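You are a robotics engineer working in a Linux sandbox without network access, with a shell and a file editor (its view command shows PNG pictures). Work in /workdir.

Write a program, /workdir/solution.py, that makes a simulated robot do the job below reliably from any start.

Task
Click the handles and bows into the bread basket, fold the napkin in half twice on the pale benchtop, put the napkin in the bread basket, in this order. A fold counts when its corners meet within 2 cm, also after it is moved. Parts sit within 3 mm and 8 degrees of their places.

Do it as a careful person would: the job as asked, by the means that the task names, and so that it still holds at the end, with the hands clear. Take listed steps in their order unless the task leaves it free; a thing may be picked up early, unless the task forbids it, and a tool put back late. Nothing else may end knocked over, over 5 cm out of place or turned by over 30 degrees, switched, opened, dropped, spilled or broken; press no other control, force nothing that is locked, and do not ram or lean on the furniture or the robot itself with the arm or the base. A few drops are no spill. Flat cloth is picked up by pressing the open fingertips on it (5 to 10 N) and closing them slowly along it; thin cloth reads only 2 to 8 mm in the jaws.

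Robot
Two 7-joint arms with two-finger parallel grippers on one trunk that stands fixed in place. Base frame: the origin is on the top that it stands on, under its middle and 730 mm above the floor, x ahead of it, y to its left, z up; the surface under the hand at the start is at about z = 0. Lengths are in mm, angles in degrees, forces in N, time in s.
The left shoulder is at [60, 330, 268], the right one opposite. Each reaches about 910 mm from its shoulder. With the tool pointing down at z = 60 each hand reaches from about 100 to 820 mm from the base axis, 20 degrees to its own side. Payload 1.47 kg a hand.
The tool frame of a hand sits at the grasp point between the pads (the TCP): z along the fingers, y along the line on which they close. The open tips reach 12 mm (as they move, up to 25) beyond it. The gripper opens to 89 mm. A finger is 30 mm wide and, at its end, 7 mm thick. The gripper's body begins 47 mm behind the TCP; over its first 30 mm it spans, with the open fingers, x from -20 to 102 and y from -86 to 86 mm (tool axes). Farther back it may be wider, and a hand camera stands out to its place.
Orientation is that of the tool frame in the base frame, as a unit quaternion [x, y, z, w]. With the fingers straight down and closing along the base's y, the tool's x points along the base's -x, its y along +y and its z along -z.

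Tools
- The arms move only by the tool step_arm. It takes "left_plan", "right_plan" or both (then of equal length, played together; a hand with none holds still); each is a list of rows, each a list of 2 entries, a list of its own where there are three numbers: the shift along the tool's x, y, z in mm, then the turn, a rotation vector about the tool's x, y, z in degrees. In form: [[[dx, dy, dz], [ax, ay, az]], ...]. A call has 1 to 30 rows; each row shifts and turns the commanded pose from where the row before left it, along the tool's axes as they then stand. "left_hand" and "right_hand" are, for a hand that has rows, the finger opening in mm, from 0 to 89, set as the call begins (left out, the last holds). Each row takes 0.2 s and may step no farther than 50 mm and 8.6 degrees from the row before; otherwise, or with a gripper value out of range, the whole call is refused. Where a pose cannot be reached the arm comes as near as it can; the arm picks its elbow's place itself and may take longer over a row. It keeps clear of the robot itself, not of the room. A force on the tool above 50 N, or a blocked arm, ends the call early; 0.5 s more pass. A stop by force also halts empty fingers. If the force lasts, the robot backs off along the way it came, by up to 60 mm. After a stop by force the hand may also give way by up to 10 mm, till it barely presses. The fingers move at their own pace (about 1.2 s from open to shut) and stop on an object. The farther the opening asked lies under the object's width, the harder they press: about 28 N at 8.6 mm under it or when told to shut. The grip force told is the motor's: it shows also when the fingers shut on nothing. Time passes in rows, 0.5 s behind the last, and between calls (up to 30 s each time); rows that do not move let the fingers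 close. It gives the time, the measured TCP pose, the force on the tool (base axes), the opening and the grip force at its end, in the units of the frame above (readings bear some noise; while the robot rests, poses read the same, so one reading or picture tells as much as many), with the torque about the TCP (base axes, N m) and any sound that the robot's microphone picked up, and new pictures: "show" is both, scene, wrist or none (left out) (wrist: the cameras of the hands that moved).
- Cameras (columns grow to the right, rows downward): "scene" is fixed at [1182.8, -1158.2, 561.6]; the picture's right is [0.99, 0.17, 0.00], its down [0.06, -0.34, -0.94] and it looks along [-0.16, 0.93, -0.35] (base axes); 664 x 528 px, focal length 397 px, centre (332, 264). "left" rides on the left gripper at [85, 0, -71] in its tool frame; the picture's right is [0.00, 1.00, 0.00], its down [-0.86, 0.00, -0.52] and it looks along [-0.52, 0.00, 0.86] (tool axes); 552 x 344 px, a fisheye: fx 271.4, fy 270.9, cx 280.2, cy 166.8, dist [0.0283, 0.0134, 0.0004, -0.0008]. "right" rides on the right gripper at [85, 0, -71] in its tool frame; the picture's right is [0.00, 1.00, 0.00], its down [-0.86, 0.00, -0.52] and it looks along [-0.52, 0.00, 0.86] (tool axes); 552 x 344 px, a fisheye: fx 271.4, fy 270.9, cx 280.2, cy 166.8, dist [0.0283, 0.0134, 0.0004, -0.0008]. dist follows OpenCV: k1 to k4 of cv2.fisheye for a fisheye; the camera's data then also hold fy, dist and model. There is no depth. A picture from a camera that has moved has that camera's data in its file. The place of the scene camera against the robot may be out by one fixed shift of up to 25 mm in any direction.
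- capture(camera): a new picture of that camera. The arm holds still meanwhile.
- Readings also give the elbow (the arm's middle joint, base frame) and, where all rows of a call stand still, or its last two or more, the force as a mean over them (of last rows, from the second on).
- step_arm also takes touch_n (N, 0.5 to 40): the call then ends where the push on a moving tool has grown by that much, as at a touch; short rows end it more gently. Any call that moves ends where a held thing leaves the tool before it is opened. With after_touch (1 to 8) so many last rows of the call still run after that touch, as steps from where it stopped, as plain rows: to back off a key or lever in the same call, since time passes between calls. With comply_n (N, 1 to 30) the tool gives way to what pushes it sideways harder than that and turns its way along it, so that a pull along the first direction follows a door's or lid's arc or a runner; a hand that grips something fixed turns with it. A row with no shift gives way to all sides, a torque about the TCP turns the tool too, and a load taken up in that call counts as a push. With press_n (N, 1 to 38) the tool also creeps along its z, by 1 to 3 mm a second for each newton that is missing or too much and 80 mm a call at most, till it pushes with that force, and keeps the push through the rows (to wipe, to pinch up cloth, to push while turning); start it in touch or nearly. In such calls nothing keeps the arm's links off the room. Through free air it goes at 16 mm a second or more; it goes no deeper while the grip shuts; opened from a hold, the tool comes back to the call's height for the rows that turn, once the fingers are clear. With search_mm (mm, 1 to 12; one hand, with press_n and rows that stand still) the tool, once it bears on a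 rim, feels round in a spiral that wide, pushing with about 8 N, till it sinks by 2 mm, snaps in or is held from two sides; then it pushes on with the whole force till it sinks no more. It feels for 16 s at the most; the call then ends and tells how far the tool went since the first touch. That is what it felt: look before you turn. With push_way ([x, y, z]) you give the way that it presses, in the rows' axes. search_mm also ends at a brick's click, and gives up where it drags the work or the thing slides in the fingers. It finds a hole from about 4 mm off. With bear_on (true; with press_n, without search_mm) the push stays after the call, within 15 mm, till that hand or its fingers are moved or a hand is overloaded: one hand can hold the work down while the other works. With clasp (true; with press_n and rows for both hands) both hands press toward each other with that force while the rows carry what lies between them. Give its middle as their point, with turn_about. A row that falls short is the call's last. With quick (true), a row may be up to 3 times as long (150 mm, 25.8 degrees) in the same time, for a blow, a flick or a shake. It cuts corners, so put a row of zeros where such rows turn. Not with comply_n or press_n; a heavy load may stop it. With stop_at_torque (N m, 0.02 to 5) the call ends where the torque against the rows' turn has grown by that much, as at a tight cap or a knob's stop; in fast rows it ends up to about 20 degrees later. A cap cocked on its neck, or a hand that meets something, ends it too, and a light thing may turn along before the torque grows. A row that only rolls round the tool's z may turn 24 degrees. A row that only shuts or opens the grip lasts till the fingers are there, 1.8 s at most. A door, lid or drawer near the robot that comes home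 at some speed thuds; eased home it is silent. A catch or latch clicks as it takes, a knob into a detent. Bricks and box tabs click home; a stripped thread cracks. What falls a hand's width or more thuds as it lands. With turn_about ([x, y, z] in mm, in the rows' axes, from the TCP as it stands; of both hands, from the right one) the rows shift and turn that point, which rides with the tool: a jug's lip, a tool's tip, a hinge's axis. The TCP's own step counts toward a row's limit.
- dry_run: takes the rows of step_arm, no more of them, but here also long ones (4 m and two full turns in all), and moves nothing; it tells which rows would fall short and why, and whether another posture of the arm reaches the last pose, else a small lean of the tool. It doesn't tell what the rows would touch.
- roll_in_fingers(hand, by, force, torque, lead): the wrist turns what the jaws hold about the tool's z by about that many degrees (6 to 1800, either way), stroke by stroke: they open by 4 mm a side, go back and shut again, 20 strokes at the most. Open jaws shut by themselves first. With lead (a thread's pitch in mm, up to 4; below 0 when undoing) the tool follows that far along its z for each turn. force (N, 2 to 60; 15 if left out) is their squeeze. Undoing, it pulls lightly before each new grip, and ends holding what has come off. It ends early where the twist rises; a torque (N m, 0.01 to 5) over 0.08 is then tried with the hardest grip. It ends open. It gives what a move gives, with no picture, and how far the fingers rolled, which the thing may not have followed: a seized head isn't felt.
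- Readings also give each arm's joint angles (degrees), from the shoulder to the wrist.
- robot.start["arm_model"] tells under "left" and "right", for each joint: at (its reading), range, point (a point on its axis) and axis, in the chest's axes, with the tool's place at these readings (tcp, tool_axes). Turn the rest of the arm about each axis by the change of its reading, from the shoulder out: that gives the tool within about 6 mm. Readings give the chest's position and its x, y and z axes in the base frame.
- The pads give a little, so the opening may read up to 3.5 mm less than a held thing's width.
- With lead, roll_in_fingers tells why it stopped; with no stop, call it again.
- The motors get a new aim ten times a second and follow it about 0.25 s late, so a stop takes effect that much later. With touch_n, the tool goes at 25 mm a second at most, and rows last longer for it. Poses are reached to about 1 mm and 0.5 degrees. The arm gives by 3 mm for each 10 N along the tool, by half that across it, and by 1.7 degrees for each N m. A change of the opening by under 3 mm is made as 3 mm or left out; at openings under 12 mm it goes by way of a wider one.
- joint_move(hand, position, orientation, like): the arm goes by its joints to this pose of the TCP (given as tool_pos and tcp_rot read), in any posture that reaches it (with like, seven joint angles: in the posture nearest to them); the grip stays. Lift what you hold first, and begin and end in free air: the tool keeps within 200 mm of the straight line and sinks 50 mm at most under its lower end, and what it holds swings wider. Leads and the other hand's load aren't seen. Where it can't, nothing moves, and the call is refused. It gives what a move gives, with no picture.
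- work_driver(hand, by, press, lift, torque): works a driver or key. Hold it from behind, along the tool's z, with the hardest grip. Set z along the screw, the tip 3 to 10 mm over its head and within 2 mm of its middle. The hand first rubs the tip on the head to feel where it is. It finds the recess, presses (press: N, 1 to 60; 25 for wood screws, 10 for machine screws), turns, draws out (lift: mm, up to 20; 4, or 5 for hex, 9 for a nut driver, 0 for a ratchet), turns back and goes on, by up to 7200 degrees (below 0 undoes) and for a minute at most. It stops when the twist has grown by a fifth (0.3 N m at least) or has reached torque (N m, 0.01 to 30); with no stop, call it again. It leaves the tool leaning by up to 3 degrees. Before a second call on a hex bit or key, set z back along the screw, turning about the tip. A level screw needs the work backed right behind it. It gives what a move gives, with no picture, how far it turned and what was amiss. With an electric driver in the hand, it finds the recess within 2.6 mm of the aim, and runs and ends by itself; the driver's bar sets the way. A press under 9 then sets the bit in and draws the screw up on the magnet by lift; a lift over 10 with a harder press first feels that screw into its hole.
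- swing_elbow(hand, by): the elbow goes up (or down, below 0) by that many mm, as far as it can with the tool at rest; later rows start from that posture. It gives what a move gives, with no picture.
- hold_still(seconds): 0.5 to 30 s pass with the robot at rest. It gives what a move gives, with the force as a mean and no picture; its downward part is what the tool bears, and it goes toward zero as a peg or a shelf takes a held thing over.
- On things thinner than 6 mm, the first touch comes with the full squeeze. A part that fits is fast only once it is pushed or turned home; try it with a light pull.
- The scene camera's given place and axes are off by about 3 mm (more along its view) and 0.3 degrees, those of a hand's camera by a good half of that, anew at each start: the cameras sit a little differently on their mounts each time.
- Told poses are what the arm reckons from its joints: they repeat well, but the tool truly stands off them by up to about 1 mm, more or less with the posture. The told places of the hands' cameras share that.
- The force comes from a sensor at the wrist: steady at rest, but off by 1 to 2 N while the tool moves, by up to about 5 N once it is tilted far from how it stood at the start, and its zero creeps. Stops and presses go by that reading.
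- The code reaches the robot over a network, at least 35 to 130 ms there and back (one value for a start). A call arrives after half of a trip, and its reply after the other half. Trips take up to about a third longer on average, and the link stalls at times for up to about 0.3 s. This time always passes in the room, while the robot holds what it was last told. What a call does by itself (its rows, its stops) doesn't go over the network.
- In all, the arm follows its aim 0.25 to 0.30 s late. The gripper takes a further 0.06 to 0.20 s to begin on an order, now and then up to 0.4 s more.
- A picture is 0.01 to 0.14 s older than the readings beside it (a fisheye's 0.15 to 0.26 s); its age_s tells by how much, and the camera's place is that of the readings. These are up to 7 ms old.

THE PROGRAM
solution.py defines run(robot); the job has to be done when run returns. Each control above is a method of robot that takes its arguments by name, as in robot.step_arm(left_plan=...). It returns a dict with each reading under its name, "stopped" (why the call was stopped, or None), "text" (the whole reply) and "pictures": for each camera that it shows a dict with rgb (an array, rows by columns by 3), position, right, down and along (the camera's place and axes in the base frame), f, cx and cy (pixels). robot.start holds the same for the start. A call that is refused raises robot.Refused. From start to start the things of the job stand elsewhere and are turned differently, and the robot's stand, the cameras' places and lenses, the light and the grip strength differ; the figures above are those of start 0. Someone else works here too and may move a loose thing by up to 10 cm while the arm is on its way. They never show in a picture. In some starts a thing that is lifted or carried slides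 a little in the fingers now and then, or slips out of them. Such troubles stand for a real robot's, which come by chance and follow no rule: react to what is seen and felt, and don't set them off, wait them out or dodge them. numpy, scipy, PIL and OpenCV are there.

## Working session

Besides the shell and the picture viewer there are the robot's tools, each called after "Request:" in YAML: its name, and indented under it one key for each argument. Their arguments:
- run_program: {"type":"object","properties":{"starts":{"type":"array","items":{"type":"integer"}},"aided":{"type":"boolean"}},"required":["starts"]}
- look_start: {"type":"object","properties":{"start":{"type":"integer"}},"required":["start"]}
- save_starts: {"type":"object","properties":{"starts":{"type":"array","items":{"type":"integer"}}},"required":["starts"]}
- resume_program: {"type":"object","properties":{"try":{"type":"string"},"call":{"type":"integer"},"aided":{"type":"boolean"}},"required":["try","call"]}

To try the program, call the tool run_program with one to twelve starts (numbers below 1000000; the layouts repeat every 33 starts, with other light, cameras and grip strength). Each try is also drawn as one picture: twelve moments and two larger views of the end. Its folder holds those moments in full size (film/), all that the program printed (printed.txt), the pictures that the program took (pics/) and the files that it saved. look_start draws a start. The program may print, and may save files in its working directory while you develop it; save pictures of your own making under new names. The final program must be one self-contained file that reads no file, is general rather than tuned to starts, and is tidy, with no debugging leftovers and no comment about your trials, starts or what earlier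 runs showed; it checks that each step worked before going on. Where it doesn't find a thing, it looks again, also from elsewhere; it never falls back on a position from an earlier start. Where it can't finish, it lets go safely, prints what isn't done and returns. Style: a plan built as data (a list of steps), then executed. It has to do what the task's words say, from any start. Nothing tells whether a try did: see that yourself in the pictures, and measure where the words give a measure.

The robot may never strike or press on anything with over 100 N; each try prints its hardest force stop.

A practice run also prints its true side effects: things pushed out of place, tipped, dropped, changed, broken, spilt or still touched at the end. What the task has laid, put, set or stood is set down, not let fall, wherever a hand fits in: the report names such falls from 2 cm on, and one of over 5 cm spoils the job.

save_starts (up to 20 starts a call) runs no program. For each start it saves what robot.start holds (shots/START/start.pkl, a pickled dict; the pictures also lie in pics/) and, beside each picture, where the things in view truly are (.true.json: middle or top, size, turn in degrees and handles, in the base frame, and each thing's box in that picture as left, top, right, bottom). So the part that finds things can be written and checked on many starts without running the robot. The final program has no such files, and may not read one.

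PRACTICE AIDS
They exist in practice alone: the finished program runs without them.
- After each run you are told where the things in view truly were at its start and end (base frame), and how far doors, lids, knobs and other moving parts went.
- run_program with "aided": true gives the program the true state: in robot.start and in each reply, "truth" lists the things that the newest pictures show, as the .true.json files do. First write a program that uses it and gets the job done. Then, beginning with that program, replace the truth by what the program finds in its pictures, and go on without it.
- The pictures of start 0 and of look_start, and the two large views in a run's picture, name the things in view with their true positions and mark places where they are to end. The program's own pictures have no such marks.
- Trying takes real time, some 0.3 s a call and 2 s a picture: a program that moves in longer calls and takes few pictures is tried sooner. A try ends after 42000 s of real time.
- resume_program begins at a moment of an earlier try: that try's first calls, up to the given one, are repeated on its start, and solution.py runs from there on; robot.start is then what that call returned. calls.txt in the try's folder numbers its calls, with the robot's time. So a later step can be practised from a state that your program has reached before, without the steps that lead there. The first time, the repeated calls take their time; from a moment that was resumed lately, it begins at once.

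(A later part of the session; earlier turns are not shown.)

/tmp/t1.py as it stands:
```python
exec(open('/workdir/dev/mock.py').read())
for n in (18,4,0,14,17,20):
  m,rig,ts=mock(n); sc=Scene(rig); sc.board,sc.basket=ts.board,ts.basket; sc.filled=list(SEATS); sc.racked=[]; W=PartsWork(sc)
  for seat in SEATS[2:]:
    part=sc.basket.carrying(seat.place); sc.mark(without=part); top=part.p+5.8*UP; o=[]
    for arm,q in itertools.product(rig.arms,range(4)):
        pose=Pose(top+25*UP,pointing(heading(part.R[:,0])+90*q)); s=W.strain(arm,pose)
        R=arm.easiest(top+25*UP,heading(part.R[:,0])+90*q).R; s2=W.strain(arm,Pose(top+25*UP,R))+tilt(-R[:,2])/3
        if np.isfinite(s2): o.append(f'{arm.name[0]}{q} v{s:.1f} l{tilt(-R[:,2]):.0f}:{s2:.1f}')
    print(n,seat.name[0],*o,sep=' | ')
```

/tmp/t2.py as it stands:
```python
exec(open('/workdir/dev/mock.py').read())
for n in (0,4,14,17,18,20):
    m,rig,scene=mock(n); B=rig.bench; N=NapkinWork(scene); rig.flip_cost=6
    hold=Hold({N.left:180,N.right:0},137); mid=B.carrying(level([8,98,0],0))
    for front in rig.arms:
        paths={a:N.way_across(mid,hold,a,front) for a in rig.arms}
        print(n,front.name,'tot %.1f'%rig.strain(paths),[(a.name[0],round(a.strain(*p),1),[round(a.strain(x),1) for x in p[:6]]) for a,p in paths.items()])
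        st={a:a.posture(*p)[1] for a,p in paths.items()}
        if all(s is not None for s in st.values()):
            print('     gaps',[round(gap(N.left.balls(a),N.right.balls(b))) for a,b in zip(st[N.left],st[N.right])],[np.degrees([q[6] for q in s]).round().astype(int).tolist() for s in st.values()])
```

```bash
cd /workdir && ls && cat dev/t1.py && cat dev/t2.py && cat tx.sh && wc -l src/*.py
```

```text
__pycache__
cam.py
checks127.pkl
dev
hang127.pkl
last.sh
lp.sh
mk.sh
mont.py
nl.sh
pics
pio.py
runs
sh.sh
shots
solution.py
sq.sh
src
start0
strips127.pkl
sum.sh
tab.py
tx.sh
v
x2.sh
x3.sh
def transfer(rig,N,S,inset=27,s=0,ang=0,w=58,push=7,slide=0,steps=1,lean=0,path=None,tip=0,pre=None,open_to=34,stop=False):
    B=rig.bench; arm=rig.arms[S['arm']]; shots=[]; robot=rig.robot
    nose=B.carrying(level([*S['nose'][:2],0],S['nose'][2])); K=B.carrying(level([*S['basket'][:2],0],S['basket'][2]))
    def snap(name):
        r=robot.capture(camera=arm.name); c=B.to_own(np.array(find(r['truth'],'napkin')[0]['own_corners']))[S['order']]; shots.append(r['pictures'][arm.name]['rgb'])
        print('T',name,ints(c),max(gaps(c)),arm.opening)
    p=nose.to_base([s*S['hem'],-inset,0]); pose=min(Pinch(p,heading(nose.R[:,0])+ang,w).poses(),key=lambda P: norm(turn_of(P.R.T@turn([0,0,ang])@arm.pose.R)))
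    pose=tilted(pose,lean*nose.R[:,0]); y=pose.R[:,1]*np.sign(pose.R[:,1]@(nose.to_base([0,-80,0])-p))
    rig.reach(arm,pose.shifted(25*UP),opening=w)
    if pre: pre(rig,arm,pose,nose,snap)
    else:
        rig.glide(arm,pose.lifted_to(tip_depth(w)-8),stride=5,touch_n=4); rig.wait(arm,4,press_n=push)
        for k in range(steps):
            rig.play({arm:[[(arm.pose.R.T@(y*slide/steps)).round(2).tolist(),[0,0,0]],STILL] if slide else [STILL]*2},opening=w*(1-(k+1)/steps),press_n=push)
        rig.glide(arm,arm.pose.shifted((7+0.3*push)*UP))
    snap('pinched')
    grip=nose.inverse().carrying(pose); R=K.R@grip.R; x=grip.p[0]-15*grip.R[0,0]*(s==0)
    on=[arm.pose.lifted_to(190)]+[Pose(K.to_base([x,v,z]),R) for v,z in path or OVER_THE_RIM]
    if tip: on[-1]=tilted(on[-1],tip*K.R[:,0]); on[-2]=tilted(on[-2],tip/2*K.R[:,0])
    rig.glide(arm,*on[:2],stride=15); snap('hang')
    rig.glide(arm,on[2],stride=15); rig.wait(arm,3); rig.glide(arm,*on[3:],stride=15); snap('landed')
    N.let_go([arm],open_to,rise=130); snap('free')
    cv2.imwrite('z.png',np.vstack([np.hstack(shots[:2]),np.hstack(shots[-2:])])[...,::-1])
VARIANTS=[dict(slide=29,steps=3),dict(inset=15),dict(inset=18,w=44,push=20),dict(inset=40,push=20)]
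@logged
def run(robot):
    global N_
    rig=Rig(robot); sc=Scene(rig); W=PartsWork(sc); N=N_=NapkinWork(sc); napkin_log(N); plan=make_plan(sc,W,N); LIMIT[0]=540
    execute(rig,plan[:1]); TAG[0]='v'; B=rig.bench; print('NAPKIN',rig.reply['t']); spread,f1,f2,basket=plan[6:]; M={}
    def w1(): M['flat']=B.to_own(tc(rig)); f1.work()
    def w2(): LIMIT[0]=600; f2.work()
    def c2():
        N.look(330,in_a_row(-60,60)); g=max(gaps(tc(rig))); print('FOLD2',g)
        if g>30: LIMIT[0]=1; raise Setback('again')
    if execute(rig,[spread,f1._replace(work=w1),f2._replace(work=w2,check=c2)]): return
    LIMIT[0]=700; hem=int(np.sign(wrap(N.loose-sc.yaw+90))); c=M['flat']; top=c[:,1]<c[:,1].mean(); up=(c[:,0]-c[:,0].mean())*hem<0
    order=[int(np.flatnonzero(m)[0]) for m in(top&up,~top&up,~top&~up,top&~up)]
    square,size=N.cloth.rectangle(sc.yaw+90); line=sc.basket.carrying(level([0,0,0],90))
    def route(arm,pose):
        grip=Pose(np.zeros(3),square.R.T@pose.R); yield 0,[pose.lifted_to(190),*(line.carrying(grip.shifted([x,0,z]-15*grip.R[:,0])) for x,z in OVER_THE_RIM)]
    N.pinch=lambda arm,pose,w: rig.reach(arm,pose.shifted(45*UP),opening=w)
    arm,_=N.take_single([(0,Pinch(square.to_base([size[0]/2-27,0,0]),heading(square.R[:,1]),58))],route)
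    r=lambda *v: tuple(round(float(x),2) for x in v)
    S=dict(bench=r(*B.p[:2],sc.yaw),basket=r(*B.to_own(sc.basket.p)[:2],wrap(heading(sc.basket.R[:,0])-sc.yaw)),nose=r(*B.to_own(square.to_base([size[0]/2,0,0]))[:2],wrap(heading(square.R[:,0])-90-sc.yaw)),order=order,arm=rig.arms.index(arm),hem=hem)
    V=VARIANTS[int(abs(rig.reply['t'])*10)%len(VARIANTS)]
    print('STATE',S,'call',sum(not isinstance(x[2],str) for x in CALLS),'refused',sum(isinstance(x[2],str) for x in CALLS),'t',rig.reply['t']); print('T before',ints(B.to_own(tc(rig))[order]),V)
    transfer(rig,N,S,**V)
#!/bin/bash
cd /workdir; printf '@guarded\ndef run(robot): transfer(robot,%s)\n' "$1" > /tmp/tx.py; ./mk.sh dev/dbg.py dev/ts.py dev/nlog.py dev/t1.py /tmp/tx.py; date
    14 src/a_head.py
   113 src/b_geom.py
   423 src/c_arm.py
   105 src/d_view.py
   165 src/e_napsee.py
    86 src/f_things.py
   150 src/g_bow.py
   231 src/h_scene.py
   456 src/k_parts.py
   627 src/m_napkin.py
    48 src/x_steps.py
     8 src/z_run.py
  2426 total
```

```bash
cd /workdir && sed -n 1,330p src/m_napkin.py
```

```text
# ---------------------------------------------------------------- handling the napkin

NARROW_PINCH = 32         # takes the top layer
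DOUBLE_PINCH = 44         # takes two layers
WIDE_PINCH = 58           # takes all layers
PLEAT = 1.4, 13           # what the jaws read on a pleat, at least and at most
FIRM_PLEAT = 1.75         # at least, on one that doesn't slip out
NESTED = 3, 5             # the same on two pleats, one right inside the other
INSET = 16                # of a pinch at a corner: from one hem ...
LIP = 25                  # ... and from the hem that its ridge runs along
BROAD_LIP = 52            # leaves the corner flat, and a cuff that is heavy enough to fall open again
HEM_SPAN = 280            # between two hands that hold the ends of a hem
LONGEST_SPAN = 350
OPEN, TANGLED = 0.68, 0.28     # shares of its area that the napkin covers: at least, when it lies open, and at most, when tangled
# Ways of the hands, as depths from the bench's edge and heights. Drawn over the edge, a hem can't tuck under.
LAYING_OUT = [(130, 300), (70, 380), (-25, 350), (-25, 230), (90, 195), (240, 115), (287, 50)]
DANGLING = [(130, 370), (60, 370), (60, 320), (220, 160), (310, 50)]
FOLDING = [(90, 200), (-25, 195), (-25, 132), (45, 118), (140, 52), (160, 36)]
# A way through the basket, as distances from its middle and heights.
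OVER_THE_RIM = [(-160, 215), (-160, 150), (-90, 135), (-10, 105), (35, 55), (52, 40)]


class OutOfReach(Setback):
    """No way was found to begin a move, and nothing has been touched."""


class Pinch(NamedTuple):
    p: np.ndarray
    ridge: float          # heading of the pleat; it forms best along the weave
    width: float = NARROW_PINCH

    def poses(self):
        return [Pose(at_height(self.p, tip_depth(self.width)), pointing(self.ridge + flip)) for flip in (0, 180)]


class Hold(NamedTuple):
    """How the napkin hangs between both hands."""
    facings: dict         # of the hands' cameras, from the bench's length
    span: float


def tilted(pose, vector):
    """The pose turned about the shut fingertips."""
    tip = pose.to_base([0, 0, tip_depth(0)])
    return Pose(tip + turn(vector) @ (pose.p - tip), turn(vector) @ pose.R)


class NapkinWork:
    """Spreads the napkin, folds it twice and lays it in the basket."""

    def __init__(self, scene):
        self.scene, self.rig = scene, scene.rig
        self.left, self.right = self.rig.arms
        self.cloth = self.hem = None
        self.loose = None                      # once it is folded: the heading of its loose corners
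        self.made = []                         # the moves toward opening it, since it was last folded or shaken out
        self.spent = []                        # where the last hand let go while the other held on
        self.balked = []                       # the hands in front and the wrings with which the arms did not get across the strip

    @property
    def free_arms(self):
        return [arm for arm in self.rig.arms if not arm.stays]

    @property
    def keeper(self):
        return next((arm for arm in self.rig.arms if arm.stays), None)

    def look(self, distance=420, shifts=in_a_row(-100, 0, 100)):
        """Finds the napkin as it lies now, with a hand that doesn't hold it; gives the views."""
        for place in self.scene.places(self.scene.napkin_at):
            with contextlib.suppress(Setback):
                views, target = [], place
                for _ in range(3):
                    views += self.rig.look(target, distance, shifts, self.free_arms)
                    self.cloth = Cloth(views, level(place, self.scene.yaw))
                    self.scene.napkin_at = place = at_height(self.cloth.middle, 0)
                    if self.keeper or not len(self.cloth.cut):
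                        break
                    target = at_height(place + self.cloth.cut[len(self.cloth.cut) // 2], 0) / 2
                return views
            if self.keeper:
                break
        raise Setback("the napkin is nowhere to be seen")

    def find_corners(self):
        """Looks at the napkin, and once more at each tip in front that fewer than two views show."""
        views, area = self.look(), self.scene.area
        if self.keeper and self.cloth.cover > OPEN:
            return []
        for tip in self.cloth.tips():
            patch = Plan(level(tip, 0), (40, 40), 10).points
            if area.to_own(tip)[1] < area.to_own(self.cloth.middle)[1] and sum(view.shows(patch) for view in views) < 2:
                with contextlib.suppress(Setback):
                    views += self.rig.look(tip, 330, in_a_row(-60, 60), self.free_arms)
        self.cloth = Cloth(views, self.cloth.plan.frame)
        return agreeing(views, self.cloth.plan.frame)

    # ---- pinching

    def gather(self, grips, width, push=7):
        """Presses the open fingertips on the cloth, draws them together and eases off."""
        rig = self.rig
        rig.play({arm: [STILL] for arm in grips}, opening=width)
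        rig.glide_all({arm: [pose.lifted_to(tip_depth(width) - 8)] for arm, pose in grips.items()}, stride=5, touch_n=4)
        rig.play({arm: [STILL] * 4 for arm in grips}, press_n=push)
        rig.play({arm: [STILL] * 2 for arm in grips}, opening=0, press_n=push)
        rig.glide_all({arm: [arm.pose.shifted((7 + 0.3 * push) * UP)] for arm in grips})

    def pinch(self, arm, pose, width):
        for wider, least in ((0, FIRM_PLEAT), (8, PLEAT[0]), (16, PLEAT[0])):
            self.rig.reach(arm, pose.shifted(35 * UP), opening=width + wider)
            self.gather({arm: pose}, width + wider)
            if least <= arm.opening < PLEAT[1]:
                return
            self.let_go([arm], width, rise=20)
        raise Setback("the fingers did not get hold of the napkin")

    def carry(self, paths, stride=22, **options):
        """Takes the napkin along some paths, past any pose that an arm falls short of."""
        stopped = self.rig.glide_all(paths, stride=stride, **options)
        if min(arm.opening for arm in paths) < EMPTY:
            raise Setback("the napkin has left the fingers")
        if stopped and "touch_n" not in options:
            raise Setback(f"the napkin could not be carried: {stopped}")
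        far = sum(norm(np.array([pose.p for pose in path]) - arm.pose.p) for arm, path in paths.items())
        if self.rig.fell_short and far.argmin() < len(far) - 1:
            self.carry({arm: path[far.argmin() + 1:] for arm, path in paths.items()}, stride, **options)

    def let_go(self, arms, opening=34, rise=70):
        opening = max(opening, *(min(arm.opening + 8, WIDE) for arm in arms))
        for _ in range(3):
            self.rig.play({arm: [STILL] * 2 for arm in arms}, opening=opening)
            if min(arm.opening for arm in arms) > opening - 6:
                break
            self.rig.glide_all({arm: [arm.pose.shifted(8 * UP)] for arm in arms})
        self.rig.glide_all({arm: [arm.pose.shifted(-rise * arm.pose.R[:, 2])] for arm in arms}, stride=20)
        for arm in arms:
            arm.stays = False

    def put_down(self):
        """Gets the empty hands out of the way, lays whatever hangs from the fingers on the bench and lets go."""
        rig, area = self.rig, self.scene.area
        for arm in rig.arms:
            arm.stays = EMPTY < arm.opening < 15
        for arm in rig.arms:
            with contextlib.suppress(Setback):
                rig.park(arm)
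        holding = [arm for arm in rig.arms if arm.stays]
        if holding:
            aside, depth, z = area.to_own(np.mean([arm.pose.p for arm in holding], 0))
            if z > 140 or depth < 20:
                self.scene.napkin_at = area.to_base([0, 160, 0])
                shift = area.R @ [np.clip(aside, -90, 90) - aside, 280 - depth, 0]
                starts = {arm: arm.pose for arm in holding}
                for share, height in ((0.1, 370), (0.6, 370), (0.8, 220)):
                    rig.glide_all({arm: [pose.shifted(share * shift).lifted_to(height)] for arm, pose in starts.items()}, stride=22)
                rig.glide_all({arm: [self.clear(pose.shifted(shift).lifted_to(60))] for arm, pose in starts.items()}, stride=5, touch_n=12)
            self.let_go(holding)

    def clear(self, pose):
        """The pose, raised till the hand touches nothing that stands on the bench."""
        return pose if self.fits([pose], 36) else self.clear(pose.shifted(8 * UP))

    def fits(self, poses, opening):
        """Whether the hand touches nothing in these poses but the bench or the basket's floor."""
        poses = [pose.lifted_to(max(pose.p[2], 35)) if self.scene.basket_gap(pose.p) < 0 else pose for pose in poses]
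        return all(room(pose, opening, self.rig.boxes) > 5 for pose in poses)

    # ---- with one hand

    def take_single(self, pinches, route):
        """Takes the napkin at the handiest of some pinches, given with their costs; route yields ways on, with theirs."""
        def ways(pinch):
            for arm, pose in itertools.product(self.rig.arms, pinch.poses()):
                if self.fits([pose], pinch.width) and np.isfinite(arm.strain(pose)):
                    yield from cheapest((cost + arm.strain(pose.lifted_to(LOW_TRAVEL_Z), pose, *onward), (arm, pinch, pose, onward))
                                        for cost, onward in route(arm, pose) if self.fits(between(pose, *onward), 30))[:1]

        for _, (arm, pinch, pose, onward) in best_first(pinches, ways):
            if self.rig.try_travel(arm, pose, *onward):
                self.pinch(arm, pose, pinch.width)
                return arm, onward
        raise OutOfReach("no hand can take the napkin where it lies")

    def draw_out(self, ends):
        """Draws a bundle by its nearest end to where both hands get at it, no part of it past the bench's edge, and holds on."""
        area = self.scene.area
        front = area.to_own(self.cloth.outline)[:, 1].min()

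        def route(arm, pose):
            depth = max(50, area.to_own(pose.p)[1] - front + 25)
            for (cost, aside), twist in itertools.product(enumerate((125, 70)), (0, 45, -45)):
                end = Pose(area.to_base([aside * arm.side, depth, 50]), turn([0, 0, twist]) @ pose.R)
                yield 2 * cost + abs(twist) / 45, [pose.lifted_to(65), end]

        pinches = [(area.to_own(end.p)[1] / 25 + end.doubt / 3, end.pinch(self.cloth.middle)) for end in ends]
        arm, onward = self.take_single(pinches, route)
        self.carry({arm: onward})
        self.scene.napkin_at = onward[1].p + 150 * unit(onward[0].p - onward[1].p)
        arm.stays, self.spent = True, []

    def draw_aside(self, corners):
        """Draws the open napkin by a front corner, away from what keeps a hand off the other one."""
        area = self.scene.area

        def goal(p):
            return area.to_base([135 * np.sign(area.to_own(p)[0]), 55, 45])

        pinches = [corner_pinch(corner, corner.p - np.sign(area.to_own(corner.p)[0]) * area.R[:, 0])
                   for corner in corners if corner.score > 0.94 and area.to_own(corner.p)[1] < 90]
        pinches = [(-apart(pinch.p, goal(pinch.p)) / 5, pinch) for pinch in pinches if abs(area.to_own(pinch.p)[0]) < 115]
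        arm, onward = self.take_single(pinches, lambda arm, pose: [(0, [pose.lifted_to(45), Pose(goal(pose.p), pose.R)])])
        self.lay({arm: onward}, 1)

    def dangle(self, ends):
        """Hangs the napkin from its top layer alone, so that tangles fall out, draws it out on the bench and holds on."""
        def route(arm, pose):
            facing = heading(-pose.R[:, 0]) - self.scene.yaw
            for span, twist in itertools.product((200, 40), (0, 90, -90)):
                yield (200 - span) / 100 + abs(twist) / 45, [pose.lifted_to(300), *self.track(arm, facing + twist, -span / 2, DANGLING[:3]),
                                                             *self.track(arm, facing + twist, span, DANGLING[3:])]

        def cost(end):
            return end.doubt if self.loose is None else abs(wrap(heading(end.p - self.cloth.middle) - self.loose)) / 10

        pinches = [(cost(end), end.pinch(self.cloth.middle, deeper=25)) for end in ends]
        arm, onward = self.take_single(pinches + [(15, self.cloth.pinch_near(self.cloth.middle))], route)
        self.loose, self.made, self.scene.napkin_at = None, [], self.scene.area.to_base([0, 170, 0])
        self.carry({arm: onward}, stride=18)
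        arm.stays, self.spent = True, []

    # ---- with both hands

    def eased(self, arm, pose, axis):
        """The pose, leant about an axis as far as eases the arm; upright where the fingertips are near the bench."""
        leant = {lean: tilted(pose, lean * axis) for lean in (range(-45, 46, 15) if pose.p[2] > 40 else [0])}
        return next(best_first([(2 + (lean / 28) ** 2, lean) for lean in leant],
                               lambda lean: [(min(arm.strain(leant[lean]), 1e3) - 2, leant[lean])]))[1]

    def track(self, arm, facing, span, stops):
        """A hand's poses through some depths and heights over the work area."""
        area = self.scene.area
        poses = [area.carrying(Pose(np.array([arm.side * span / 2, depth, z]), pointing(facing))) for depth, z in stops]
        return [self.clear(self.eased(arm, pose, area.R[:, 0])) for pose in poses]

    def abreast(self, hold, stops):
        return {arm: self.track(arm, hold.facings[arm], hold.span, stops) for arm in self.rig.arms}

    def ways_abreast(self, grips, stops, wrings):
        """Yields the costs, paths and holds with which both hands can go from some grips through some stops."""
        arms = self.rig.arms
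        left, right = (grips[arm][0].p for arm in arms)
        twist, span, middle = wrap(self.scene.yaw - heading(left - right)), apart(left, right), (left + right) / 2
        centre, halfway = at_height((middle + self.scene.area.to_base([0, stops[0][0], 0])) / 2, 0), turn([0, 0, twist / 2])

        def ways(option):
            arm, pose, wring = option
            facing = 90 * round(wrap(heading(-pose.R[:, 0]) + twist - self.scene.yaw) / 90) + wring
            path = [pose, pose.lifted_to(LOW_TRAVEL_Z), Pose(centre + halfway @ at_height(pose.p - middle, 200), halfway @ pose.R),
                    *self.track(arm, facing, span - abs(wring) / 6, stops[:1]), *self.track(arm, facing, max(span, 260), stops[1:])]
            return [(arm.strain(*path), (abs(wring) / 20, path, facing))]

        options = [[(abs(wring) / 20, (arm, pose, wring)) for pose in grips[arm] for wring in wrings
                    if self.fits([pose], NARROW_PINCH) and np.isfinite(arm.strain(pose))] for arm in arms]
        if abs(twist) < 135 and all(options):
            for pair in itertools.product(*(itertools.islice(best_first(some, ways), 2) for some in options)):
                costs, paths, facings = zip(*(found for _, found in pair))
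                yield sum(costs) + self.rig.strain(dict(zip(arms, paths))), dict(zip(arms, paths)), Hold(dict(zip(arms, facings)), span)

    def take_pair(self, choices, stops, wrings=(0,)):
        """Takes the napkin with both hands and lifts it. Each choice gives a cost and the pinches of the hands that are free."""
        rig = self.rig

        def ways(pinches):
            self.left.stays = self.right.stays = False
            grips = {arm: pinches[arm].poses() if arm in pinches else [arm.pose] for arm in rig.arms}
            return [(cost, (paths, hold, pinches)) for cost, paths, hold in self.ways_abreast(grips, stops, wrings) if cost < 30]

        def stand_over(arm, path):
            arm.stays = False
            arm.stays = any(rig.try_travel(arm, path[0].shifted(aside * arm.side * way(self.scene.yaw)).lifted_to(110), path[0].lifted_to(110),
                                           onward=path) for aside in (0, 70, 140))
            if arm.stays:
                rig.reach(arm, path[0].lifted_to(110))
            return arm.stays

        keepers = [arm.stays for arm in rig.arms]
        for _, (paths, hold, pinches) in itertools.islice(best_first(choices, ways), 6):
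            for order in itertools.permutations(sorted(pinches, key=lambda arm: arm.parked)):
                self.left.stays, self.right.stays = keepers
                if all(stand_over(arm, paths[arm]) for arm in order) and rig.can_glide({arm: path[:4] for arm, path in paths.items()}):
                    for arm in order:
                        self.pinch(arm, paths[arm][0], pinches[arm].width)
                    self.left.stays = self.right.stays = False
                    self.carry({arm: path[1:4] for arm, path in paths.items()}, stride=20)
                    return hold
        self.left.stays, self.right.stays = keepers
        raise OutOfReach("the two hands do not get at the napkin")

    def or_farther_in(self, left, right):
        """The choice of two pinches as they are and, for want of room, nearer to each other."""
        along = unit(left.p - right.p)
        return [((a + b) / 2, {self.left: left._replace(p=left.p - a * along), self.right: right._replace(p=right.p + b * along)})
                for a, b in itertools.product((0, 12, 24, 48), repeat=2)]

    def draw_taut(self, hold, stop, span, stride):
        """Draws the hands apart, to a span at the most, till the napkin pulls; gives the hold as it is then."""
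        self.carry(self.abreast(hold._replace(span=span), [stop]), stride=stride, touch_n=4)
        return hold._replace(span=(self.left.pose.p - self.right.pose.p) @ self.scene.area.R[:, 0])

    def hang(self, choices, lip=LIP):
        """Hangs the napkin taut between both hands and draws it onto the bench."""
        stops = [(depth - (lip - LIP) * (depth > 200), z) for depth, z in LAYING_OUT]
        hold = self.take_pair(choices, stops, wrings=(0, 90, -90))
        self.loose, self.scene.napkin_at = None, self.scene.area.to_base([0, 170, 0])
        hold = self.draw_taut(hold, stops[0], LONGEST_SPAN, stride=5)
        self.carry(self.abreast(hold._replace(span=hold.span - 6), stops[1:]))

    def hang_by_hem(self, hem):
        pinches = [corner_pinch(corner, other.p, INSET, BROAD_LIP) for corner, other in (hem, hem[::-1])]
        self.hang(self.or_farther_in(*pinches), BROAD_LIP)
        self.let_go(self.rig.arms, 45)

    def peel(self, corners):
        """Lifts the top corner off the twice folded napkin, as one turns a page, and hangs it from that and the next."""
        area, (corner,) = self.scene.area, corners
        side = np.sign(area.R[:, 0] @ (corner.p - self.cloth.middle))
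        pinch = corner_pinch(corner, corner.p - side * area.R[:, 0], INSET + 3, BROAD_LIP)

        def route(arm, pose):
```

```bash
cd /workdir && sed -n 330,627p src/m_napkin.py; cat src/x_steps.py src/z_run.py
```

```text
        def route(arm, pose):
            end = Pose(at_height(pose.p + area.R @ [-120 * side, 90, 0], 70), turn([0, 0, 60 * side]) @ pose.R)
            return [(0, [pose.lifted_to(70), end])] if arm.side != side else []

        arm, onward = self.take_single([(0, pinch)], route)
        self.loose, arm.stays = None, True
        self.carry({arm: onward})
        with contextlib.suppress(OutOfReach):
            self.hang([(0, {self.rig.other(arm): pinch})])
        self.put_down()

    def hang_by_pair(self, pairs):
        """The hand with the thinner pleat holds on."""
        self.hang([(cost, dict(zip(self.rig.arms, pair))) for cost, pair in pairs])
        self.hand_over(max(self.rig.arms, key=lambda arm: arm.opening))

    def hang_by_side(self, pairs):
        """A cuff along a side falls out only once that side hangs down."""
        self.hang_by_pair([(cost, (a, b)) for cost, (a, b) in pairs if abs(wrap(heading(a.p - b.p) - self.scene.yaw, 180)) > 50])

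    def hang_on(self, pinches):
        keeper = self.keeper
        self.hang([(cost, {self.rig.other(keeper): pinch}) for cost, pinch in pinches])
        self.hand_over(keeper)

    def hand_over(self, giver):
        self.spent = [giver.pose.p]
        self.let_go([giver], 45, rise=20)
        self.rig.glide(giver, self.clear(giver.pose.shifted(60 * UP + 40 * unit(giver.pose.p - self.rig.other(giver).pose.p))), stride=20)
        self.rig.other(giver).stays = True

    # ---- steps

    def next_moves(self, corners):
        """The moves that may open the napkin further as it lies, the best first, each with its arguments."""
        cover, ends = self.cloth.cover, loose_ends(self.cloth, corners, self.scene.area)
        hangs = [move for move in self.made if move in (self.hang_by_hem, self.hang_by_pair, self.hang_by_side, self.hang_on)]
        is_open = cover > OPEN
        stuck = len(hangs) >= (12 if is_open else 6 if cover > TANGLED else 1)
        if self.keeper:
            return [(self.hang_on, [] if is_open or stuck else next_pinches(ends, self.keeper.pose.p, self.spent)), (self.put_down,)]
        neighbours, others = pinch_pairs(ends, is_open)
        if stuck:
            moves = []
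        elif is_open:
            promising = self.hem and (flat_behind(self.cloth, self.hem) or hangs[-1:] != [self.hang_by_hem])
            moves = [(promising, self.hang_by_hem, self.hem),
                     (self.draw_aside not in self.made[-2:], self.draw_aside, corners),
                     (len(hangs) > 2 and {self.hang_on, self.hang_by_side}.isdisjoint(hangs[-2:]), self.hang_by_side, neighbours),
                     (self.hem, self.hang_by_hem, self.hem),
                     (True, self.hang_by_pair, neighbours + others)]
        elif self.loose is not None:
            loose = self.loose_corners()
            moves = [(self.scene.basket_gap(self.cloth.middle) > 0, self.hang_by_hem if len(loose) == 2 else self.peel, loose)]
        else:
            moves = [(True, self.hang_by_pair, neighbours),
                     (self.draw_out not in self.made[-2:], self.draw_out, ends),
                     (True, self.hang_by_pair, others)]
        return [move for fitting, *move in moves if fitting] + [(self.dangle, ends)]

    def spread(self):
        """Hangs the napkin from corner after corner, till it has hung from a straight hem and shows the opposite one straight."""
        self.scene.forget_heap()
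        self.rig.flip_cost = 6
        for _ in range(12):
            corners = self.find_corners()
            self.hem = front_hem(self.cloth, corners, self.scene.yaw) if self.cloth.cover > OPEN else None
            straight = [move == self.hang_by_hem for move in [None] + self.made]
            if self.hem and flat_behind(self.cloth, self.hem) and all(straight[-1 if is_neat(self.hem) else -3:]):
                return
            for move, *arguments in self.next_moves(corners):
                with contextlib.suppress(OutOfReach):
                    move(*arguments)
                    self.made.append(move)
                    break
            else:
                break
        self.hem = None

    def check_spread(self):
        if not self.hem:
            raise Setback("the napkin would not open out")

    def fold(self, hold):
        """Draws the line that the napkin hangs from taut, so that the halves fall flat together, and lays them on their side."""
        self.scene.napkin_at = self.scene.area.to_base([0, 95, 0])
        self.lay(self.abreast(self.draw_taut(hold, FOLDING[0], hold.span + 16, stride=1), FOLDING[1:]), 2)

    def fold_once(self):
        """Lifts the napkin by the ends of its centre line."""
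        self.made = []
        ends = [self.cloth.centre_line_end(*corners) for corners in (self.hem, self.hem[::-1])]
        hold = self.take_pair(self.or_farther_in(*(Pinch(p, heading(ends[0] - ends[1])) for p in ends)), FOLDING)
        self.loose = self.scene.yaw - 90
        self.fold(hold)

    def way_across(self, middle, span, front, wring, skew):
        """How both hands come to a line across the strip, lift it by that and turn abreast; with the hold that they then have.

        The hand behind stands askew to the line and turns by the wring less than that does, for its wrist may not get round."""
        paths, facings = {}, {arm: 90 + 90 * arm.side + (skew - front.side * wring) * (arm is not front) for arm in self.rig.arms}
        hold = Hold(facings, span - wring / 6)
        for arm, side in ((front, -1), (self.rig.other(front), 1)):
            pose = middle.carrying(Pose(np.array([0, side * span / 2, tip_depth(DOUBLE_PINCH)]), pointing(-90 * side + skew * (side > 0))))
            halfway = Pose(turned(middle, [0, 0, 45 * front.side]).to_base([0, side * hold.span / 2, 200]),
                           turn([0, 0, front.side * (45 - wring / 2 * (side > 0))]) @ pose.R)
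            paths[arm] = [pose.shifted(100 * arm.side * middle.R[:, 0] + 20 * pose.R[:, 0]).lifted_to(LOW_TRAVEL_Z), pose.lifted_to(85), pose,
                          pose.lifted_to(195), halfway, *self.track(arm, facings[arm], hold.span, FOLDING)]
        return paths, hold

    def stand_across(self, middle, span):
        """Brings both hands to either side of a line across the strip; gives the one in front, a way on for both and their hold."""
        rig = self.rig

        @functools.cache
        def ways(option):
            paths, hold = self.way_across(middle, span, *option)
            return [(rig.strain(paths), (*option[:2], paths, hold))]

        for _ in range(6):
            options = [(wring / 15 + abs(skew) / 2 + sum(6 * (arm is front) + 30 * (arm is front and other == wring) for arm, other in self.balked),
                        (front, wring, skew)) for front, wring, skew in itertools.product(rig.arms, (0, 30, 45, 60, 75, 90), (0, 7, -7, 15, -15))]
            for _, (front, wring, paths, hold) in itertools.islice(best_first(options, ways), 1):
                with contextlib.suppress(Setback):
                    if rig.try_travel(front, paths[front][0], onward=paths[front]):
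                        rig.reach(front, paths[front][0])
                        rig.swing_to(rig.other(front), *paths[rig.other(front)])
                        if rig.can_glide(paths):
                            return front, paths, hold
                self.balked.append((front, wring))
        raise OutOfReach("the two hands do not get at the strip")

    def smooth(self, middle):
        """Presses the shut fingers on the strip to both sides of a pleat and draws that out."""
        rig = self.rig

        def poses(aside, z):
            return {arm: [Pose(middle.to_base([arm.side * aside, 0, z or arm.pose.p[2]]), arm.pose.R)] for arm in rig.arms}

        rig.glide_all({arm: [arm.pose.shifted(92 * arm.side * middle.R[:, 0])] + pose for arm, pose in poses(92, 45).items()}, opening=0)
        rig.glide_all(poses(92, tip_depth(0) - 8), stride=5, touch_n=4)
        rig.play({arm: [STILL] * 4 for arm in rig.arms}, press_n=4)
        rig.glide_all(poses(126, None), stride=10, press_n=4)
        rig.glide_all(poses(126, LOW_TRAVEL_Z))

    def fold_again(self):
        """The same across the middle of the strip, once the hand at the hems feels both layers."""
        rig = self.rig
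        for _ in range(5):
            strip, size = self.cloth.rectangle(self.scene.yaw)
            hems, crease = (self.cloth.halfway(strip.to_base([0, side * (size[1] / 2 - 25), 0]), heading(strip.R[:, 0])) for side in (-1, 1))
            middle = level(at_height((hems + crease) / 2, 0), heading(crease - hems) - 90)
            front, paths, hold = self.stand_across(middle, size[1] - 23)
            rig.glide_all({arm: [path[1], path[2].lifted_to(45)] for arm, path in paths.items()}, opening=DOUBLE_PINCH)
            self.gather({arm: path[2] for arm, path in paths.items()}, DOUBLE_PINCH, push=20)
            if self.has_both_layers(front):
                break
            self.let_go(rig.arms, rise=45)
            self.smooth(middle)
            self.check_strip()
        else:
            raise Setback("the fingers did not get hold of both layers")
        self.carry({arm: path[3:6] for arm, path in paths.items()}, stride=15)
        self.loose = self.scene.yaw - 90 + 45 * front.side
        self.fold(hold)
        rig.glide_all({arm: [arm.pose.shifted(60 * arm.side * self.scene.area.R[:, 0]).lifted_to(LOW_TRAVEL_Z)] for arm in paths})

    def has_both_layers(self, front):
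        return NESTED[0] <= front.opening < NESTED[1] and PLEAT[0] < self.rig.other(front).opening < NESTED[1]

    def put_in_basket(self):
        """Takes the folded napkin by its last fold and draws it into the basket over the front rim."""
        self.scene.find_basket()
        self.look(330, in_a_row(-60, 60))
        square, size = self.cloth.rectangle(self.scene.yaw + 90)
        line = self.scene.basket.carrying(level([0, 0, 0], 90))
        pinch = Pinch(square.to_base([size[0] / 2 - 27, 0, 0]), heading(square.R[:, 1]), WIDE_PINCH)

        def route(arm, pose):
            grip = Pose(np.zeros(3), square.R.T @ pose.R)
            yield 0, [pose.lifted_to(190), *(line.carrying(grip.shifted([x, 0, z] - 15 * grip.R[:, 0])) for x, z in OVER_THE_RIM)]

        arm, onward = self.take_single([(0, pinch)], route)
        self.scene.napkin_at = line.p
        self.lay({arm: onward}, 3)

    def lay(self, paths, pause):
        """Carries the hanging napkin along some paths, lets it come to rest after some of their poses, and lets go."""
        self.carry({arm: path[:pause] for arm, path in paths.items()}, stride=15)
        self.rig.play({arm: [STILL] * 3 for arm in paths})
        self.carry({arm: path[pause:] for arm, path in paths.items()}, stride=15)
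        self.let_go(list(paths))

    def loose_corners(self):
        """Of the rectangle that the folded napkin fills; the left one first."""
        frame, size = self.cloth.rectangle(self.scene.yaw)
        outward = [np.array([x, y, 0]) for x in (1, -1) for y in (-1, 1)]
        return [Corner(frame.to_base(out * at_height(size, 0) / 2), heading(-frame.R @ out), 0, 1)
                for out in outward if unit(frame.R @ out) @ way(self.loose) > 0.6]

    def check_shape(self, length, most_share=1.085, most_notch=11):
        """Makes sure that the napkin lies as a full rectangle: a layer out of line enlarges it or leaves a notch at the loose corners."""
        self.look(330, in_a_row(-60, 60))
        size = self.cloth.rectangle(self.scene.yaw)[1]
        notch = max(apart(corner.p, self.cloth.outline).min() for corner in self.loose_corners())
        shares = size / [length, NAPKIN / 2]
        if shares.min() < 0.96 or shares.max() > most_share or notch > most_notch or self.cloth.area < 0.88 * size.prod():
            raise Setback(f"the layers do not lie in line: the napkin measures {size.round()}, with a notch of {notch:.0f}")

    def check_strip(self):
        self.check_shape(NAPKIN, most_notch=14)

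    def check_square(self):
        self.check_shape(NAPKIN / 2)

    def check_in_basket(self):
        self.scene.find_basket()
        self.check_shape(NAPKIN / 2, most_share=1.1)
        if self.scene.basket_gap(self.cloth.outline).max() > -10:
            raise Setback("the napkin is not well inside the basket")


# ---------------------------------------------------------------- choosing where to take the napkin

class End(NamedTuple):
    """A corner of the napkin, or a tip of its outline that may hide one."""
    p: np.ndarray
    doubt: float
    corner: Corner = None
    tip_pinch: Pinch = None

    def pinch(self, toward, deeper=0):
        return corner_pinch(self.corner, toward, INSET + deeper, LIP + deeper) if self.corner else self.tip_pinch


def corner_pinch(corner, toward, inset=INSET, lip=LIP):
    """The pinch has its ridge along the hem that leads toward a place."""
    side = 1 if wrap(heading(toward - corner.p) - corner.inward) > 0 else -1
    along, inward = corner.inward + 45 * side, corner.inward - 45 * side
    return Pinch(corner.p + inset * way(along) + lip * way(inward), along)


def loose_ends(cloth, corners, area):
    ends = [End(corner.p, 100 * max(0, 0.975 - corner.score), corner) for corner in corners[:4]]
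    ends += [End(p, 9, None, cloth.pinch_near(p)) for p in cloth.tips() if all(apart(p, end.p) > 50 for end in ends)]
    return [end for end in ends if area.to_own(end.pinch(cloth.middle).p)[1] > 15]


def pinch_pairs(ends, is_open):
    """Pairs of pinches with their costs: those at what seem to be neighbouring corners, and the others.

    A bundle has opposite corners at its two ends, and their neighbours along its sides."""
    neighbours, others = [], []
    for a, b in itertools.permutations(ends, 2):
        alike = a.corner and b.corner and a.corner.parity == b.corner.parity
        least, most = (190, 335) if is_open else (110, 255)
        if apart(a.p, b.p) > least:
            (others if alike or apart(a.p, b.p) > most else neighbours).append((a.doubt + b.doubt, (a.pinch(b.p), b.pinch(a.p))))
    return neighbours, [(cost + 15, pair) for cost, pair in others]


def next_pinches(ends, held, spent):
    """Pinches, with their costs, for a hand to join the one that holds on.

    After a hang, a corner lies free at the far end; a bundle that has been drawn out has them along its sides."""
    def cost(end):
        far = min(apart(end.p, p) for p in [held] + spent)
        if spent:
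            return end.doubt + max(0, HEM_SPAN - far) / 15 if far > 80 and apart(end.p, held) > 160 else np.inf
        return end.doubt + 15 * (far > 235) if far > 110 else np.inf

    return [(cost(end), end.pinch(held)) for end in ends]


def front_hem(cloth, corners, yaw):
    """The left and the right corner, as seen from the bulk of the cloth, of the hem in front, if that lies straight."""
    for left, right in itertools.permutations(corners, 2):
        along = heading(left.p - right.p)
        if (abs(apart(left.p, right.p) - NAPKIN) < 24 and min(left.score, right.score) > 0.92
                and max(abs(wrap(left.inward - along - 135)), abs(wrap(right.inward - along - 45)), abs(wrap(along - yaw)) / 2) < 20
                and apart(np.linspace(left.p, right.p, 20)[:, None], cloth.outline).min(1).max() < 25):
            return left, right
    return None


def is_neat(hem):
    """Whether neither corner of a hem curls up."""
    left, right = hem
    return left.parity != right.parity and apart(left.p, right.p) > NAPKIN - 3 and min(left.score, right.score) > 0.95


def flat_behind(cloth, hem):
    """Whether a good half of the napkin lies flat and whole behind a hem."""
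    left, right = (corner.p for corner in hem)
    frame, half = level((left + right) / 2, heading(left - right)), apart(left, right) / 2
    rim = frame.to_base([(side * half, depth, 0) for side in (1, -1) for depth in range(0, 220, 20)] + [(x, 0, 0) for x in range(-120, 121, 40)])
    return cloth.cover > 0.8 and half > NAPKIN / 2 - 6 and apart(rim[:, None], cloth.outline).min(1).max() < 18

# ---------------------------------------------------------------- the plan

PATIENCE = 6000      # the time after which no step is tried anew


class Step(NamedTuple):
    goal: str
    work: Callable        # does the step
    check: Callable       # raises Setback if the result isn't right
    recover: Callable     # frees the hands after a setback
    tries: int
    back: int = 0         # how many steps to go back after a setback


def make_plan(scene, parts, napkin):
    return [
        Step("find the things on the bench", scene.survey, scene.check_found, parts.let_go, tries=3),
        *[Step(f"click in the {seat.name}", functools.partial(parts.click_in, seat),
               functools.partial(parts.check_clicked, seat), parts.recover, tries=16) for seat in SEATS],
        Step("spread the napkin", napkin.spread, napkin.check_spread, napkin.put_down, tries=30),
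        Step("fold the napkin in half", napkin.fold_once, napkin.check_strip, napkin.put_down, tries=15, back=1),
        Step("fold it in half again", napkin.fold_again, napkin.check_square, napkin.put_down, tries=15, back=2),
        Step("lay it in the basket", napkin.put_in_basket, napkin.check_in_basket, napkin.put_down, tries=8, back=3),
    ]


def execute(rig, plan):
    """Works through the steps; gives those that remain undone."""
    index, setbacks = 0, [0] * len(plan)
    while index < len(plan):
        step = plan[index]
        rig.begin_try(again=setbacks[index] > 0)
        try:
            step.work()
            step.check()
            print(f"done: {step.goal}")
            index += 1
        except (Setback, ValueError, IndexError) as setback:      # the last two where a picture shows nothing of use
            print(f"setback ({step.goal}): {setback}")
            with contextlib.suppress(Setback):
                step.recover()
            setbacks[index] += 1
            if setbacks[index] >= step.tries or rig.reply["t"] > PATIENCE:
                break
            index -= step.back
    return plan[index:]


def run(robot):
    scene = Scene(Rig(robot))
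    parts, napkin = PartsWork(scene), NapkinWork(scene)
    undone = execute(scene.rig, make_plan(scene, parts, napkin))
    if undone:
        with contextlib.suppress(Setback):
            parts.let_go()
        print("not done: " + "; ".join(step.goal for step in undone))
```

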